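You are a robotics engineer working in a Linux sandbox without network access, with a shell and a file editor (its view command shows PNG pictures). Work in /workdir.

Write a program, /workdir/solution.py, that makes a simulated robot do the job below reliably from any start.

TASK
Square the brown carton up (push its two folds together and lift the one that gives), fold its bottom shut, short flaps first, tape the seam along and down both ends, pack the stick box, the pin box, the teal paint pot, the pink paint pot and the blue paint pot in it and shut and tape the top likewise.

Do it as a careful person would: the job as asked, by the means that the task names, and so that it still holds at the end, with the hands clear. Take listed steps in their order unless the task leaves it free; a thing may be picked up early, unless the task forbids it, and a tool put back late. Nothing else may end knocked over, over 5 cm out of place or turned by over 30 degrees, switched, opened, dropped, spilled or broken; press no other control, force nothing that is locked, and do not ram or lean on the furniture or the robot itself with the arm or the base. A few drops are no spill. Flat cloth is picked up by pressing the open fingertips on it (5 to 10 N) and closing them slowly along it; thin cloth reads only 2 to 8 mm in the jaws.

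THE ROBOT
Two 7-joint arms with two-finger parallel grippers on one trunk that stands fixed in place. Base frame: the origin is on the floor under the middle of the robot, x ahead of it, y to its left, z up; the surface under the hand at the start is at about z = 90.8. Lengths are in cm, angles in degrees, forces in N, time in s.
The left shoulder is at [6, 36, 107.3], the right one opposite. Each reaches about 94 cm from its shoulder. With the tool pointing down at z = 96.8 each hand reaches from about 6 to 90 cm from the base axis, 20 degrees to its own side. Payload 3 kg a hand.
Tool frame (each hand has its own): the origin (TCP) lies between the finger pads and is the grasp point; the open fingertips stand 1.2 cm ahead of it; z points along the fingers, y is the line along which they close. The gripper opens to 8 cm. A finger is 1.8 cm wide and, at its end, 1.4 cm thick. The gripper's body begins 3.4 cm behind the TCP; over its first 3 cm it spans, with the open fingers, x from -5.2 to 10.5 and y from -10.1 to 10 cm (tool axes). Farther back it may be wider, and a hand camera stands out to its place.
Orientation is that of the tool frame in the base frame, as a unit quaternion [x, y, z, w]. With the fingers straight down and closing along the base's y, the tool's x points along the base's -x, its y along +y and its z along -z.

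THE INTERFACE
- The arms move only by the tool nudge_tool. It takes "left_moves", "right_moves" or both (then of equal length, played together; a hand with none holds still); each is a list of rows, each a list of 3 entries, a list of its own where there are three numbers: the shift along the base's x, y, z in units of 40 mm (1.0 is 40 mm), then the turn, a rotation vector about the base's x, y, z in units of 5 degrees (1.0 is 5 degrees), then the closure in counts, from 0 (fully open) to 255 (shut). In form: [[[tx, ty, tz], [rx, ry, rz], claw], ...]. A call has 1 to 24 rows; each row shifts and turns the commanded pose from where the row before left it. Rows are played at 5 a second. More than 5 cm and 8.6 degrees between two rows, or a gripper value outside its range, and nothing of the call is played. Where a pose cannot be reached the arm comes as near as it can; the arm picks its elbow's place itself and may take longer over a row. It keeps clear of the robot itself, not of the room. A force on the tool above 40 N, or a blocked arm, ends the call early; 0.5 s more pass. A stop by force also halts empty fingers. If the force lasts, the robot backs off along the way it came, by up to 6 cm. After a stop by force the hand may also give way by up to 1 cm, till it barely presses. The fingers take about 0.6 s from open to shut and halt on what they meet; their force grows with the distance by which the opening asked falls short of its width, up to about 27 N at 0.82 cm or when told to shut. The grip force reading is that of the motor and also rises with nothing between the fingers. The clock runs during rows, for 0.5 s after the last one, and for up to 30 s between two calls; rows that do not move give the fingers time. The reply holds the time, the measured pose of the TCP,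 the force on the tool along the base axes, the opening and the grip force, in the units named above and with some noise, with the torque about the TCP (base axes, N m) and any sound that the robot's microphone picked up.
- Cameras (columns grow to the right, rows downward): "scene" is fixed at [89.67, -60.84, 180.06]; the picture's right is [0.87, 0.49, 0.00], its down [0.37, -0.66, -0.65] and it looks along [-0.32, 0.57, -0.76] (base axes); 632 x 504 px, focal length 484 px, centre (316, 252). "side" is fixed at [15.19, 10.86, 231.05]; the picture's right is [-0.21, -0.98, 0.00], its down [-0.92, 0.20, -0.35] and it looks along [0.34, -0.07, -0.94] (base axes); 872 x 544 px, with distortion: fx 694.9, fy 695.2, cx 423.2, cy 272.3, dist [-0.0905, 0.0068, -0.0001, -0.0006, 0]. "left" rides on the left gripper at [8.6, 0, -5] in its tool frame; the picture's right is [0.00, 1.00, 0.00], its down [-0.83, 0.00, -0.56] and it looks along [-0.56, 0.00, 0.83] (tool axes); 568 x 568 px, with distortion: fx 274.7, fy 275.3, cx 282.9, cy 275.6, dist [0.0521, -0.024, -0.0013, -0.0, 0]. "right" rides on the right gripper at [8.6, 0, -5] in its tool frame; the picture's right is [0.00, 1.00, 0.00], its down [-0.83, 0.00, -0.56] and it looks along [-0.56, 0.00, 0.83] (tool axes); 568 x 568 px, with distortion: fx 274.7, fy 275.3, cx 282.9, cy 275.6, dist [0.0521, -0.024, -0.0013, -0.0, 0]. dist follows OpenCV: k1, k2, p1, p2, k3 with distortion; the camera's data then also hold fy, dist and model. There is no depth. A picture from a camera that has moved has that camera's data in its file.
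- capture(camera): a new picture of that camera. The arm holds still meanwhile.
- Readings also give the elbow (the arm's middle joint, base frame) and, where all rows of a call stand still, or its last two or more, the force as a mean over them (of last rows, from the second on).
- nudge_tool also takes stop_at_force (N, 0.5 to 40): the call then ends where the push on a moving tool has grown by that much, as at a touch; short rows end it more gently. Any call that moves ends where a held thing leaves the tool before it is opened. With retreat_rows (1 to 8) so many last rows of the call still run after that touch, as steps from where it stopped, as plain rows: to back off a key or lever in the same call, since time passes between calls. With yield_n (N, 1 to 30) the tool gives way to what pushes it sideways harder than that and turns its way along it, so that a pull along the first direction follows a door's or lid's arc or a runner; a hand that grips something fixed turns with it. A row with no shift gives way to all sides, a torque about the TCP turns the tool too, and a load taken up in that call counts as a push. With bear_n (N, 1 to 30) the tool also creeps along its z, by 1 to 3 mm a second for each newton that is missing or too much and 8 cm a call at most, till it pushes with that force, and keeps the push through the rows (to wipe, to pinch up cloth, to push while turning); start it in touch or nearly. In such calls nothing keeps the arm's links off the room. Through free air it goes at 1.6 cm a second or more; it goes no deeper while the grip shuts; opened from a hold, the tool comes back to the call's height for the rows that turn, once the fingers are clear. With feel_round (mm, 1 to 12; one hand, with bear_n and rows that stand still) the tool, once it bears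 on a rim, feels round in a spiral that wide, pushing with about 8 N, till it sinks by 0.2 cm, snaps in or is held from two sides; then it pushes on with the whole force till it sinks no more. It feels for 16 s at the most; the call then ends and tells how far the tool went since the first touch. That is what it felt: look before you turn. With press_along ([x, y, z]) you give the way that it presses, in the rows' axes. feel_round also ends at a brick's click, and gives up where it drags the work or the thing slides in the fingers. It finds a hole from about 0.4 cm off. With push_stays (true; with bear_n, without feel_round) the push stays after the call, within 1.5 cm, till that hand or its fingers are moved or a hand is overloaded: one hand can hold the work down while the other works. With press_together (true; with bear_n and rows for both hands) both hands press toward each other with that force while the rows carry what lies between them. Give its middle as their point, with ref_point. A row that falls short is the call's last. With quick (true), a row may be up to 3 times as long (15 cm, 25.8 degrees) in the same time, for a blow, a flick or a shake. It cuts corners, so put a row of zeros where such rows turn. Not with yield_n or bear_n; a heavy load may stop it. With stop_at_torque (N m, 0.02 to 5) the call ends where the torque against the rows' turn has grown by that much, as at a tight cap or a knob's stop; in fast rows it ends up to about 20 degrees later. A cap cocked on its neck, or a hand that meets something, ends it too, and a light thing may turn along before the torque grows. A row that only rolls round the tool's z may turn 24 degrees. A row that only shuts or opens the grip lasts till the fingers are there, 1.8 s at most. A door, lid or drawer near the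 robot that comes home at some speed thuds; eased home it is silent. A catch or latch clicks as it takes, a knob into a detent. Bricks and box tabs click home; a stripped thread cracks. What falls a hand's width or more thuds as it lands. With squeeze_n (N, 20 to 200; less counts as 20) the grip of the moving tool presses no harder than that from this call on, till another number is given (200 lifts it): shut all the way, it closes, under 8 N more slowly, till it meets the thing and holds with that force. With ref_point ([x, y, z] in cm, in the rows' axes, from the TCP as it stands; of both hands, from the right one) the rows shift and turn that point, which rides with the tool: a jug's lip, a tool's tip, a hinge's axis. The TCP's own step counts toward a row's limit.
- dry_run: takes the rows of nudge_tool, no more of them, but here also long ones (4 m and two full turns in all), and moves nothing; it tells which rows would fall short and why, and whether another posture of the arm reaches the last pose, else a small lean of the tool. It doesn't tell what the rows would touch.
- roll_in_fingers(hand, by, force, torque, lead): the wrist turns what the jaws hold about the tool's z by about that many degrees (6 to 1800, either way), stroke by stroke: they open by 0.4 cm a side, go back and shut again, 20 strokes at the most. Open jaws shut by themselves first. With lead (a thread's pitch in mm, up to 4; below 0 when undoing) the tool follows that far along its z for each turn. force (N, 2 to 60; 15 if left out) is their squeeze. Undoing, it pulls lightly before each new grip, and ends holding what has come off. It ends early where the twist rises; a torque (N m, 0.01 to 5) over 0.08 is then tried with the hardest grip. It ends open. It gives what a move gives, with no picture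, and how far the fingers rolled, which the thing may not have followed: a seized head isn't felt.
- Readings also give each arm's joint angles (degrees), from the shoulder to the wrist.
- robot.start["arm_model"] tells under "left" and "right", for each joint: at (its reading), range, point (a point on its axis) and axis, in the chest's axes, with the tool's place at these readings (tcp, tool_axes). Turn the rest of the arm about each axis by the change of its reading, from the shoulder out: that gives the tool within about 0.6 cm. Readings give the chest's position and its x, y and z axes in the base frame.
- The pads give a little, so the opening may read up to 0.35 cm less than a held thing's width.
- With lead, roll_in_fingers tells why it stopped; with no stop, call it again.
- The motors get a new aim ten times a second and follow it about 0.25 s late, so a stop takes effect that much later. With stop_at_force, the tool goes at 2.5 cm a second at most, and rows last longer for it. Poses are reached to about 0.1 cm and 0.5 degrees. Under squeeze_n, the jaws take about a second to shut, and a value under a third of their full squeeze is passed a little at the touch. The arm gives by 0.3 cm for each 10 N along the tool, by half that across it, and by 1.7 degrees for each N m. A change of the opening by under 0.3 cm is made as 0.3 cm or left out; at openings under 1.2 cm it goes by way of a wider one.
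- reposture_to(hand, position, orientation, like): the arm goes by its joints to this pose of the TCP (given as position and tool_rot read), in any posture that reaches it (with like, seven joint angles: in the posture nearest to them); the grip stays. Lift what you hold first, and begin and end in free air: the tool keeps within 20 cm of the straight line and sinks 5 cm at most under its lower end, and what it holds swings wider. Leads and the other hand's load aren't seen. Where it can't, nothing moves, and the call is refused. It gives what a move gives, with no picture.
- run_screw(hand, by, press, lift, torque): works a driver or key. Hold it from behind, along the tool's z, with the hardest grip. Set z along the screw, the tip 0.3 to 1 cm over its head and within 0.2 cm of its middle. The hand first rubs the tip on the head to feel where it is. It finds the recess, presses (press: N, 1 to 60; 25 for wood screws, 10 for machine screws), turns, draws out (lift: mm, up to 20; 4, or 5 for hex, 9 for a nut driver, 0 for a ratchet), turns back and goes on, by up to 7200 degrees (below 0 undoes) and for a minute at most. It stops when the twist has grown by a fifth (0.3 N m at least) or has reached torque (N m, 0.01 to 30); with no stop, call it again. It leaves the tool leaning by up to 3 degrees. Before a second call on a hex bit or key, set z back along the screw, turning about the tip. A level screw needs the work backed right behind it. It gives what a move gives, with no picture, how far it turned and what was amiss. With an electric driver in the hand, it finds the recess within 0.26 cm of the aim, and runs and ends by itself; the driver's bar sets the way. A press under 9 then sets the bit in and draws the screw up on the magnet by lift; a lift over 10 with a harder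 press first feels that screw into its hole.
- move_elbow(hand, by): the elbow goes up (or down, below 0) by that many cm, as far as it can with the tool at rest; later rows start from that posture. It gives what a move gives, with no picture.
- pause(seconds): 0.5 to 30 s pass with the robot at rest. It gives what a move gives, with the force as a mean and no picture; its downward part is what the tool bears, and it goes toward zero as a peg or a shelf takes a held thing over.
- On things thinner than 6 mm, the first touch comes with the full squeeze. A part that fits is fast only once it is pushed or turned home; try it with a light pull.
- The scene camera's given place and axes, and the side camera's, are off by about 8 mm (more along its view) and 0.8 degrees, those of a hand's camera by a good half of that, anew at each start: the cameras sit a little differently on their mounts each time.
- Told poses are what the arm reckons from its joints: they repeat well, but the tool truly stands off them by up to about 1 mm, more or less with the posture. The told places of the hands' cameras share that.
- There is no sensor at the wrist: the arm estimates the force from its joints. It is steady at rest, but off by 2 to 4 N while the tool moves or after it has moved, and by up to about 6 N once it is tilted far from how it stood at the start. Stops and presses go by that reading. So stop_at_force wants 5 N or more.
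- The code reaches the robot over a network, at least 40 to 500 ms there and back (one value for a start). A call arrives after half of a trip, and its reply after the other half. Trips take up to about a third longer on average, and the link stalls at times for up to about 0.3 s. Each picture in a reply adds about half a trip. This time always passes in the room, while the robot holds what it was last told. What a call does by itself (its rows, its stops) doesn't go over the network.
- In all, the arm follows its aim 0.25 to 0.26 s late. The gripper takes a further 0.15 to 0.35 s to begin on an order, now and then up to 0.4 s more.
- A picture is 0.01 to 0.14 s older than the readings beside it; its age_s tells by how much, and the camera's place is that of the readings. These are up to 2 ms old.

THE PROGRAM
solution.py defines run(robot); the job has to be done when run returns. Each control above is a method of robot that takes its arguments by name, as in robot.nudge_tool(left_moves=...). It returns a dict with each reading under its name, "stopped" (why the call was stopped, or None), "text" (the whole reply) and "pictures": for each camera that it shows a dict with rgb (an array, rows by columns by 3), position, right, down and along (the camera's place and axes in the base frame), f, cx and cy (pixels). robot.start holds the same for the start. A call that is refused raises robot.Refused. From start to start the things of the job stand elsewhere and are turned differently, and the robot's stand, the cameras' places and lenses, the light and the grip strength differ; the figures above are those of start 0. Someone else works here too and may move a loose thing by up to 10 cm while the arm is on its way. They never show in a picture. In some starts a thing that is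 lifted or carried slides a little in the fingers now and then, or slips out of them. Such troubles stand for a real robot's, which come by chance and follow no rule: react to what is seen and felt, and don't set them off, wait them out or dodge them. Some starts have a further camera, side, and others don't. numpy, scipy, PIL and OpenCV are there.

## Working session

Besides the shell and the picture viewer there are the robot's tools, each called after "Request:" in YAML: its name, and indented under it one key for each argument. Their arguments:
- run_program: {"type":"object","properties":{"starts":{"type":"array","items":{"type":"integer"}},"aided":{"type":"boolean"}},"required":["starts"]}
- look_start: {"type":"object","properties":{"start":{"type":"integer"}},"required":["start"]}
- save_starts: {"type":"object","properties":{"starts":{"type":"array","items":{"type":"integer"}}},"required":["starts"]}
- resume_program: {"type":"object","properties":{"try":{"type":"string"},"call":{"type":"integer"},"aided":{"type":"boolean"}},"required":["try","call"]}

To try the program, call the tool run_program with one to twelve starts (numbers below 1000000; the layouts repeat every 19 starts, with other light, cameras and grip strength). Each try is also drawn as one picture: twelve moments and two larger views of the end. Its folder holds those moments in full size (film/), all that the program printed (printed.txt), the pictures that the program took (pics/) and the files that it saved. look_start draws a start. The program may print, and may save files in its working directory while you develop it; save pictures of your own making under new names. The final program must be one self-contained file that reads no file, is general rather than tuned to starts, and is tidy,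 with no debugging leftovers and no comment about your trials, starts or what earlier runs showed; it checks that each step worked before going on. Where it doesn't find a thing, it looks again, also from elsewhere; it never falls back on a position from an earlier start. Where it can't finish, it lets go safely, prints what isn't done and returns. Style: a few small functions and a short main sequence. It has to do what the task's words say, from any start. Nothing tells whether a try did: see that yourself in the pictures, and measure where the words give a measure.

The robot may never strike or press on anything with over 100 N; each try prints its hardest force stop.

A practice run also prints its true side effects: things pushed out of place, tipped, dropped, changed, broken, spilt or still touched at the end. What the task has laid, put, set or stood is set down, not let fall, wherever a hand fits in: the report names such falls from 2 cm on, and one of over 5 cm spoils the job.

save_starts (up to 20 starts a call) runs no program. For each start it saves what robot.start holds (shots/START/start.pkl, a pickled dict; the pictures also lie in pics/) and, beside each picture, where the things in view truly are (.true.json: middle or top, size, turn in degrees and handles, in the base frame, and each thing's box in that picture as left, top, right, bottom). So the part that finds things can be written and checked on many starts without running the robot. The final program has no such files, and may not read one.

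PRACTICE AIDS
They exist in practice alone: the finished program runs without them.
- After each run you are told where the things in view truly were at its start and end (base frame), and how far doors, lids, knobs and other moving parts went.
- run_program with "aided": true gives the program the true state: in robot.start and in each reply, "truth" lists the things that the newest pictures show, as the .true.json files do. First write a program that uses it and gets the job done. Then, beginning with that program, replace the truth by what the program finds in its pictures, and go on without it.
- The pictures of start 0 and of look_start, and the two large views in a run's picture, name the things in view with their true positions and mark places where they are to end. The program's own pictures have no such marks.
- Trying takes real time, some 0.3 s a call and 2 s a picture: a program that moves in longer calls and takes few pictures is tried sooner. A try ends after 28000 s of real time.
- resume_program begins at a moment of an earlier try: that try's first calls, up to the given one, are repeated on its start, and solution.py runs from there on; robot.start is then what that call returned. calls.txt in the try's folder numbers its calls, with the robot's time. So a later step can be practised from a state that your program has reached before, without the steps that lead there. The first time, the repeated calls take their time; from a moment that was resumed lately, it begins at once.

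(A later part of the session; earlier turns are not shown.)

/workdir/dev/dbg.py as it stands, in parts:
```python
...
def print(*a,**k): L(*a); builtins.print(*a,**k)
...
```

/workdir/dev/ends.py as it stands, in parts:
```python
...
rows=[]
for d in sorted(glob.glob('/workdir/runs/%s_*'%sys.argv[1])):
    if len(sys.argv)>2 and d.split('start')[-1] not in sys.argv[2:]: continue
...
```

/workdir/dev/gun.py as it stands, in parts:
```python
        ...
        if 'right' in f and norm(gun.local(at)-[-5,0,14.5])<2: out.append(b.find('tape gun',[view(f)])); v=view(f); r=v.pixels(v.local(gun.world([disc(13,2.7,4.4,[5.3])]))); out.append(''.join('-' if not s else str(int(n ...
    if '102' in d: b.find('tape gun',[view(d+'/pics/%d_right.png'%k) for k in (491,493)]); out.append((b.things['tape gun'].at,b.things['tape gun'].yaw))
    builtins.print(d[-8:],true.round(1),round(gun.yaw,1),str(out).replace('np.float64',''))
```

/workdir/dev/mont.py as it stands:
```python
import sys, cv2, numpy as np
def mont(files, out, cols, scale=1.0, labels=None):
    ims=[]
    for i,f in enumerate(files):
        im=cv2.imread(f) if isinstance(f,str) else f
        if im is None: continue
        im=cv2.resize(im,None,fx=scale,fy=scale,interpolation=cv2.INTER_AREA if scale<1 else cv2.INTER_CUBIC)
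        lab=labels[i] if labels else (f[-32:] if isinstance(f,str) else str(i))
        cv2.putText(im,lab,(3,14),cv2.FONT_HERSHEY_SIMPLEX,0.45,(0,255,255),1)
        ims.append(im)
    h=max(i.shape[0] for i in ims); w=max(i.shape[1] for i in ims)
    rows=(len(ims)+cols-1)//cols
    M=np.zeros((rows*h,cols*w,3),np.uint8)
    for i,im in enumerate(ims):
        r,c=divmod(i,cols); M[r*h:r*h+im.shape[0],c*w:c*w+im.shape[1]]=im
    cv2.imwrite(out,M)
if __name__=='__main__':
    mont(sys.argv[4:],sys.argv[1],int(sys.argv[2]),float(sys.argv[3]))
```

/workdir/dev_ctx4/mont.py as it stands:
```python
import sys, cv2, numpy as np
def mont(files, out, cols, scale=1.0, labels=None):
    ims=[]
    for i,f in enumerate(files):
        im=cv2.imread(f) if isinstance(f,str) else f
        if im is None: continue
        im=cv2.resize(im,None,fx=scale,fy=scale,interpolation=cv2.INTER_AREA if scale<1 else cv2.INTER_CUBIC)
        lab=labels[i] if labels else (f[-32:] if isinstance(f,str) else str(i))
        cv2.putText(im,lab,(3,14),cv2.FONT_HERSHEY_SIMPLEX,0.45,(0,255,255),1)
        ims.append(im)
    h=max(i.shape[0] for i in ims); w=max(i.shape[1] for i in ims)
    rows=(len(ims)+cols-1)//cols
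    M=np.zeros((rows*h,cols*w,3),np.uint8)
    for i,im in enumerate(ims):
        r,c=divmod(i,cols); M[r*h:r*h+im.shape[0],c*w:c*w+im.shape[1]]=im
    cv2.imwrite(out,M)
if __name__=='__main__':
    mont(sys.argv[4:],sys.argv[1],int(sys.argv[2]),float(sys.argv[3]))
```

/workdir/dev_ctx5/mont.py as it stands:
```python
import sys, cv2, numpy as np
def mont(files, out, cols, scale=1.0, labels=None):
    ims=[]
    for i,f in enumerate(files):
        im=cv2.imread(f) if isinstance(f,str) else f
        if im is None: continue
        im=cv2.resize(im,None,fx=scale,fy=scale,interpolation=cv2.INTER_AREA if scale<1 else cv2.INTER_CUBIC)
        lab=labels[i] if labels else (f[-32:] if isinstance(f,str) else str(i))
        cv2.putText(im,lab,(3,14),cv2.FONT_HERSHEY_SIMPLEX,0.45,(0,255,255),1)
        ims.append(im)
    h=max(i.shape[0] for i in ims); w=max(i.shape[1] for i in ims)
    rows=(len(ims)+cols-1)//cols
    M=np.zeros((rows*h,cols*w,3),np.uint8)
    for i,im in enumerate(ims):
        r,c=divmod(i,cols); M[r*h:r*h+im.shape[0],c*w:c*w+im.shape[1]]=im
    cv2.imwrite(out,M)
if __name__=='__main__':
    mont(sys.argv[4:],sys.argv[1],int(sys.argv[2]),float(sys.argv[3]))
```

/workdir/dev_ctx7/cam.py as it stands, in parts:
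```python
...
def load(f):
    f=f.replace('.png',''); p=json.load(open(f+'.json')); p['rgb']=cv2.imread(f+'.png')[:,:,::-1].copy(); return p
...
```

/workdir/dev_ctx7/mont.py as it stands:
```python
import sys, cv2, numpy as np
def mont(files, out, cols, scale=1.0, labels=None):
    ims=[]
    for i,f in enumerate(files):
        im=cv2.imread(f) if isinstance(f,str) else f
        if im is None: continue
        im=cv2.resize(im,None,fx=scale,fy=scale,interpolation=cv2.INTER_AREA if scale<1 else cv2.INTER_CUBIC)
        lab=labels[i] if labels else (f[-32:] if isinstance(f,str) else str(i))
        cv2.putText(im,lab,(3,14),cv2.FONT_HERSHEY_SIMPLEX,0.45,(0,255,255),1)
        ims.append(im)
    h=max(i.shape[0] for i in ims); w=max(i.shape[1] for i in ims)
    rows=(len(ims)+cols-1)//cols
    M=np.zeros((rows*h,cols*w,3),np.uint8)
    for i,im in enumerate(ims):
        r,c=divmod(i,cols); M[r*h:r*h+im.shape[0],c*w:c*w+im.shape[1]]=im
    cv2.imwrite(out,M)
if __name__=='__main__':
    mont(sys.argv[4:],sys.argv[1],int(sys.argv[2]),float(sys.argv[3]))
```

```bash
cd /workdir; ls shots | wc -l; ls shots | sort -n | tr '\n' ' '; echo; for s in 27 54 65 84; do echo == $s; python3 - <<E
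import json,glob,pickle
seen={}
for f in glob.glob('shots/$s/pics/*.true.json'):
    d=json.load(open(f))
    for t in (d if isinstance(d,list) else d.get('things',d.values())):
        if isinstance(t,dict) and 'flap' not in t.get('name','') and 'wall' not in t.get('name',''): seen[t['name']]={k:v for k,v in t.items() if k not in('name','box')}
for k,v in seen.items(): print(k,str(v)[:110])
E
done; python3 dev/mont.py view/a.png 3 0.75 shots/27/pics/*scene.png shots/54/pics/*scene.png shots/65/pics/*scene.png shots/84/pics/*scene.png runs/083_start141/pics/*scene.png
```

```text
79
0 1 2 3 4 5 6 7 8 9 10 11 12 13 14 15 16 17 18 27 29 30 32 33 35 36 37 38 39 40 41 42 43 44 45 46 47 48 49 50 51 52 53 54 55 56 57 58 59 60 61 62 63 64 65 66 67 68 69 70 71 72 73 74 75 76 77 78 79 80 81 82 83 84 85 86 87 88 89 
== 27
brown carton {'centre': [44.3, 58.8, 92.2], 'size': [24.0, 10.1, 0.4], 'yaw': -41.0, 'tilt': 0, 'foot_top_z': [92.0, 92.3]}
stick box {'centre': [33.2, 92.6, 93.4], 'size': [15.5, 4.5, 2.8], 'yaw': -8.0, 'tilt': 0, 'foot_top_z': [92.0, 94.8]}
brown carton inside {'top': [41.3, 55.4, 100.8], 'size': [22.8, 15.8], 'yaw': -41.0}
pin box {'centre': [30.4, 75.8, 93.8], 'size': [8.5, 5.0, 3.6], 'yaw': 63.0, 'tilt': 0, 'foot_top_z': [92.0, 95.6]}
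teal paint pot {'centre': [20.4, 63.7, 94.0], 'size': [4.8, 4.8, 4.0], 'yaw': -117.0, 'tilt': 0, 'foot_top_z': [92.0, 96.0]}
pink paint pot {'centre': [13.9, 79.1, 94.0], 'size': [4.8, 4.8, 4.0], 'yaw': 153.0, 'tilt': 0, 'foot_top_z': [92.0, 96.0]}
blue paint pot {'centre': [65.0, 20.5, 94.0], 'size': [4.8, 4.8, 4.0], 'yaw': -79.0, 'tilt': 0, 'foot_top_z': [92.0, 96.0]}
== 54
brown carton {'centre': [41.7, -48.2, 92.1], 'size': [24.0, 10.1, 0.4], 'yaw': -130.0, 'tilt': 0, 'foot_top_z': [91.9, 92.3
stick box {'centre': [75.4, -38.1, 93.3], 'size': [15.5, 4.5, 2.8], 'yaw': -9.0, 'tilt': 0, 'foot_top_z': [91.9, 94.7]}
brown carton inside {'top': [38.3, -45.4, 100.8], 'size': [22.8, 15.8], 'yaw': -130.0}
pin box {'centre': [61.6, -39.4, 93.7], 'size': [8.5, 5.0, 3.6], 'yaw': 130.0, 'tilt': 0, 'foot_top_z': [91.9, 95.5]}
teal paint pot {'centre': [61.4, -53.2, 93.9], 'size': [4.8, 4.8, 4.0], 'yaw': 50.0, 'tilt': 0, 'foot_top_z': [91.9, 95.9]}
pink paint pot {'centre': [71.1, -23.8, 93.9], 'size': [4.8, 4.8, 4.0], 'yaw': -36.0, 'tilt': 0, 'foot_top_z': [91.9, 95.9]}
blue paint pot {'centre': [9.8, -65.9, 93.9], 'size': [4.8, 4.8, 4.0], 'yaw': -92.0, 'tilt': 0, 'foot_top_z': [91.9, 95.9]}
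== 65
brown carton {'centre': [44.3, 58.8, 92.0], 'size': [24.0, 10.1, 0.4], 'yaw': -41.0, 'tilt': 0, 'foot_top_z': [91.9, 92.2]}
stick box {'centre': [33.2, 92.6, 93.3], 'size': [15.5, 4.5, 2.8], 'yaw': -8.0, 'tilt': 0, 'foot_top_z': [91.9, 94.7]}
brown carton inside {'top': [41.3, 55.4, 100.7], 'size': [22.8, 15.8], 'yaw': -41.0}
pin box {'centre': [30.4, 75.8, 93.7], 'size': [8.5, 5.0, 3.6], 'yaw': 63.0, 'tilt': 0, 'foot_top_z': [91.9, 95.5]}
teal paint pot {'centre': [20.4, 63.7, 93.9], 'size': [4.8, 4.8, 4.0], 'yaw': -117.0, 'tilt': 0, 'foot_top_z': [91.9, 95.9]}
pink paint pot {'centre': [13.9, 79.1, 93.9], 'size': [4.8, 4.8, 4.0], 'yaw': 153.0, 'tilt': 0, 'foot_top_z': [91.9, 95.9]}
blue paint pot {'centre': [65.0, 20.5, 93.9], 'size': [4.8, 4.8, 4.0], 'yaw': -79.0, 'tilt': 0, 'foot_top_z': [91.9, 95.9]}
== 84
brown carton {'centre': [58.8, -44.3, 91.9], 'size': [24.0, 10.1, 0.4], 'yaw': -131.0, 'tilt': 0, 'foot_top_z': [91.7, 92.0
stick box {'centre': [92.6, -33.2, 93.1], 'size': [15.5, 4.5, 2.8], 'yaw': -98.0, 'tilt': 0, 'foot_top_z': [91.7, 94.5]}
brown carton inside {'top': [55.4, -41.3, 100.5], 'size': [22.8, 15.8], 'yaw': -131.0}
pin box {'centre': [75.8, -30.4, 93.5], 'size': [8.5, 5.0, 3.6], 'yaw': -27.0, 'tilt': 0, 'foot_top_z': [91.7, 95.3]}
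teal paint pot {'centre': [63.7, -20.4, 93.7], 'size': [4.8, 4.8, 4.0], 'yaw': 153.0, 'tilt': 0, 'foot_top_z': [91.7, 95.7]}
pink paint pot {'centre': [79.1, -13.9, 93.7], 'size': [4.8, 4.8, 4.0], 'yaw': 63.0, 'tilt': 0, 'foot_top_z': [91.7, 95.7]}
blue paint pot {'centre': [20.6, -65.0, 93.7], 'size': [4.8, 4.8, 4.0], 'yaw': -169.0, 'tilt': 0, 'foot_top_z': [91.7, 95.7]}
```

View /workdir/view/a.png

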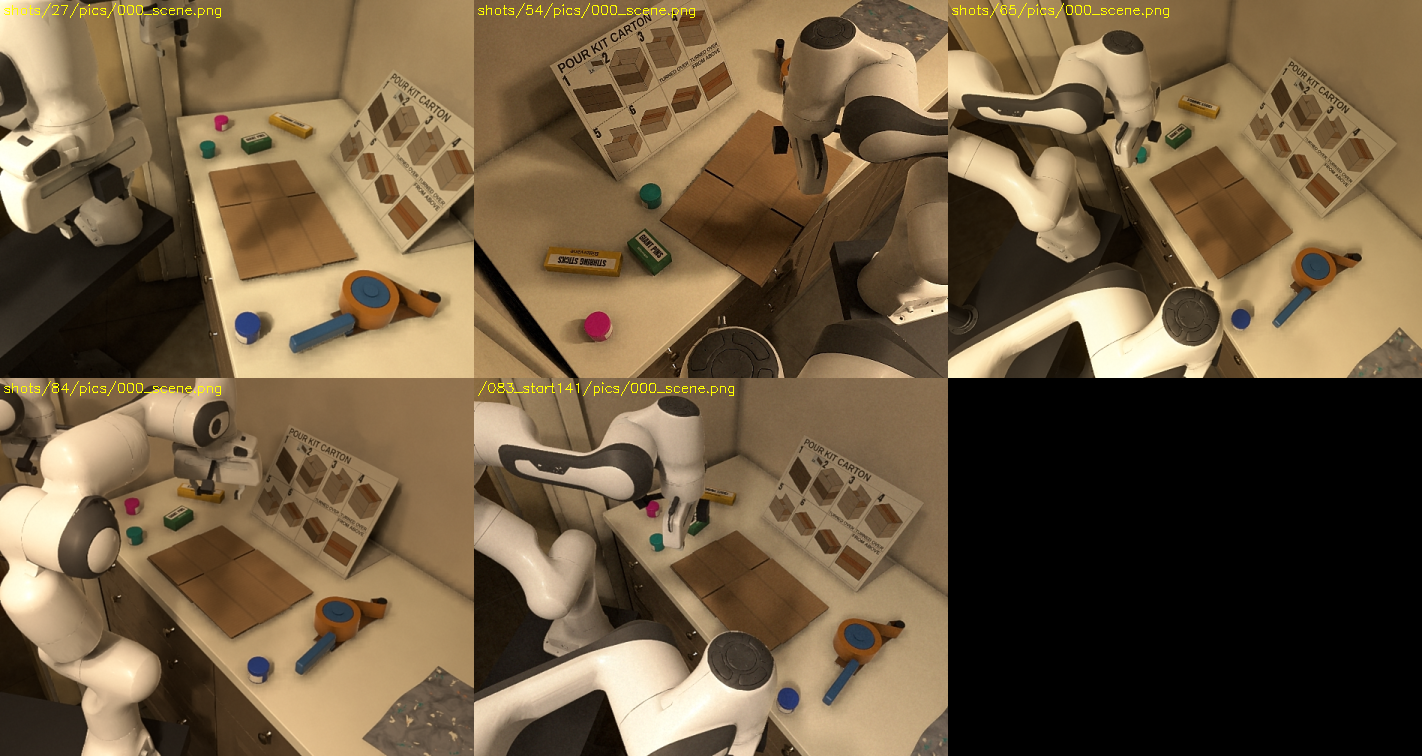

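```bash
cd /workdir; ls runs/087_start152/pics/*.png | xargs -n1 basename | sort -n | tr '\n' ' ' | sed 's/_left.png/L/g;s/_right.png/R/g'; echo; cat runs/087_start152/pics/$(ls runs/087_start152/pics | grep json | tail -1) | head -c 600; echo; head -5 runs/087_start152/calls.txt
```

```text
000L 000R 000_scene.png 000_side.png 002L 003R 006L 007R 009L 010R 014L 015R 017L 018R 021L 022R 037L 038R 055L 079L 080R 096L 097R 111L 112R 143L 144R 147R 155L 157L 159L 199L 200R 215L 216R 230L 231R 235R 255R 261L 262R 265L 284L 290L 291R 294L 305L 309L 328L 335L 336R 339L 349L 354L 373L 379L 380R 383L 391L 400L 401R 403L 404R 409L 410R 413L 425L 431L 432R 445L 446R 459L 460R 486L 487R 490R 497L 499L 501L 538L 539R 
{"position": [52.38, -28.87, 131.93], "right": [-0.7074, 0.7068, 0.0003], "down": [0.4881, 0.4882, 0.7236], "along": [0.5112, 0.512, -0.6902], "f": 274.7, "cx": 282.9, "cy": 275.6, "fy": 275.3, "dist": [0.0521, -0.024, -0.0013, -0.0, 0], "model": "radial", "age_s": 0.04}
1 1.9 s nudge_tool
2 2.2 s capture
3 2.7 s capture
4 6.4 s nudge_tool
5 6.7 s capture
```

```bash
cd /workdir; cat > dev/inside.py <<'E'
# inside.py NNN... : both end walls after the bottom is taped, and the packed carton
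import cv2,glob,sys,re,numpy as np
cols=[]
for d in sorted(sum((glob.glob('/workdir/runs/%s_*'%a) for a in sys.argv[1:]),[])):
    p=sorted([f for f in glob.glob(d+'/pics/*.png') if not f.split('/')[-1].startswith('000')],key=lambda f:int(f.split('/')[-1].split('_')[0]))
    s=''.join('L' if 'left' in f else 'R' for f in p)
    m=[k for k in re.finditer('RLLLLR',s)]
    if len(m)<2: print(d,'?'); continue
    a=m[0].end()+2; b=m[-1].start()-7
    def im(f,y,x,n):
        i=cv2.imread(f)[y:y+n,x:x+n].astype(float); i=255*(i/np.percentile(i,97)).clip(0,1)**.7
        return cv2.resize(np.uint8(i),(300,300))
    ims=[im(p[a],40,90,330),im(p[a+1],40,150,330),im(p[b],60,110,350)]
    cv2.putText(ims[0],d.split('start')[-1],(3,16),0,.6,(0,0,255),2); cols.append(np.hstack(ims))
cols+=[cols[0]*0]*(len(cols)%2)
cv2.imwrite('/workdir/view/a.png',np.vstack([np.hstack(cols[i:i+2]) for i in range(0,len(cols),2)]))
E
python3 dev/inside.py 086 087
```

```text
(no output)
```

View /workdir/view/a.png

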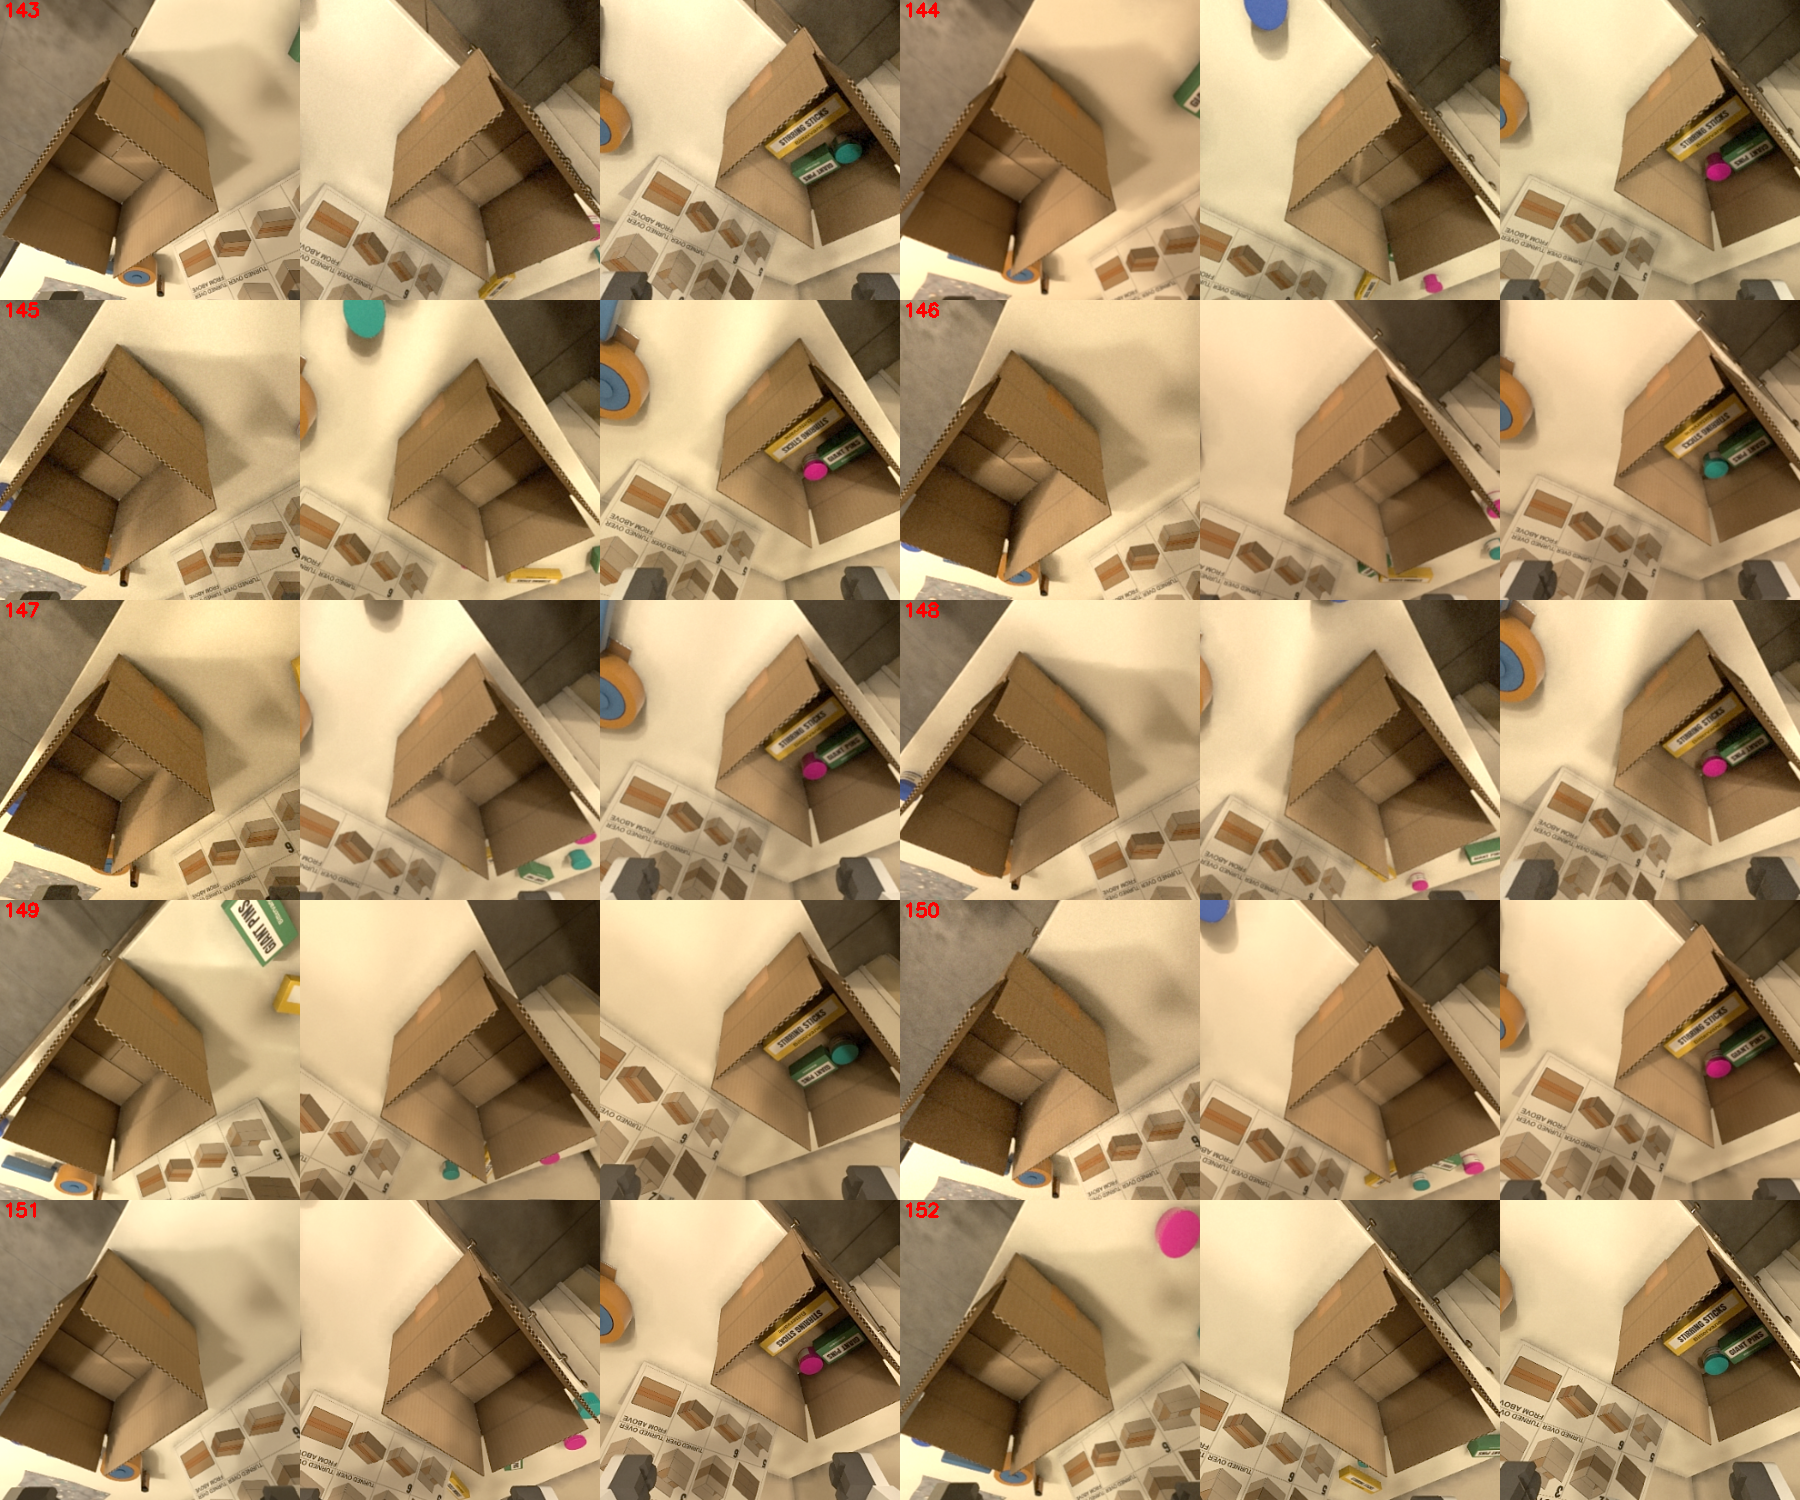

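```bash
cd /workdir; cat > /tmp/l.py <<'E'
import cv2,glob,sys,re,numpy as np
cols=[]
for d in sorted(sum((glob.glob('/workdir/runs/%s_*'%a) for a in sys.argv[1:]),[])):
    p=sorted([f for f in glob.glob(d+'/pics/*.png') if not f.split('/')[-1].startswith('000')],key=lambda f:int(f.split('/')[-1].split('_')[0]))
    s=''.join('L' if 'left' in f else 'R' for f in p)
    m=[k for k in re.finditer('RLLLLR',s)]
    if len(m)<2: continue
    i=cv2.imread(p[m[-1].start()-8])[80:400,100:420].astype(float); i=cv2.resize(np.uint8(255*(i/np.percentile(i,97)).clip(0,1)**.7),(240,240))
    cv2.putText(i,d.split('start')[-1],(3,16),0,.6,(0,0,255),2); cols.append(i)
cols+=[cols[0]*0]*(-len(cols)%5)
cv2.imwrite('/workdir/view/a.png',np.vstack([np.hstack(cols[i:i+5]) for i in range(0,len(cols),5)]))
E
cp /tmp/l.py dev/inside_l.py; python3 /tmp/l.py 086 087
```

```text
(no output)
```

View /workdir/view/a.png

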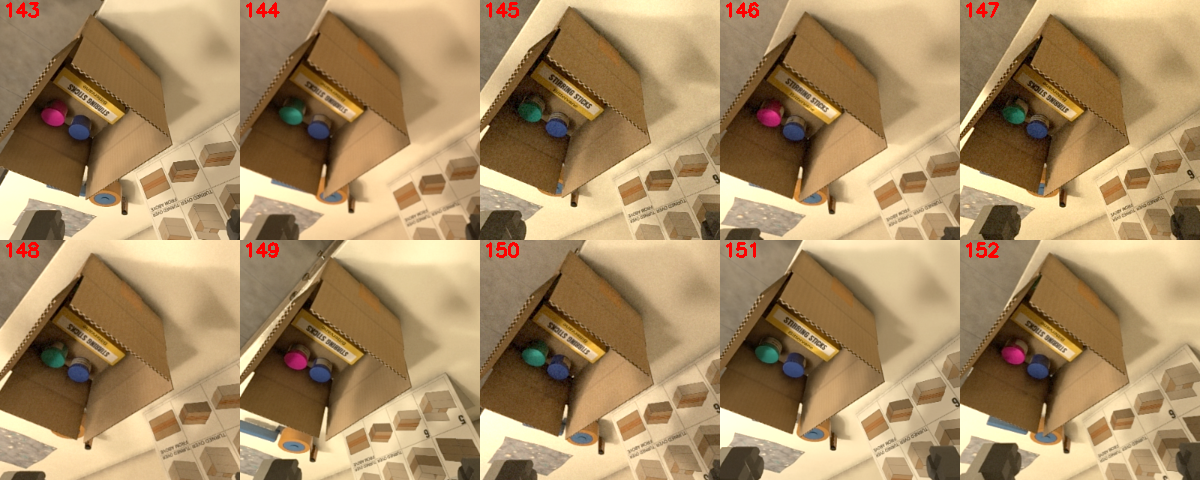

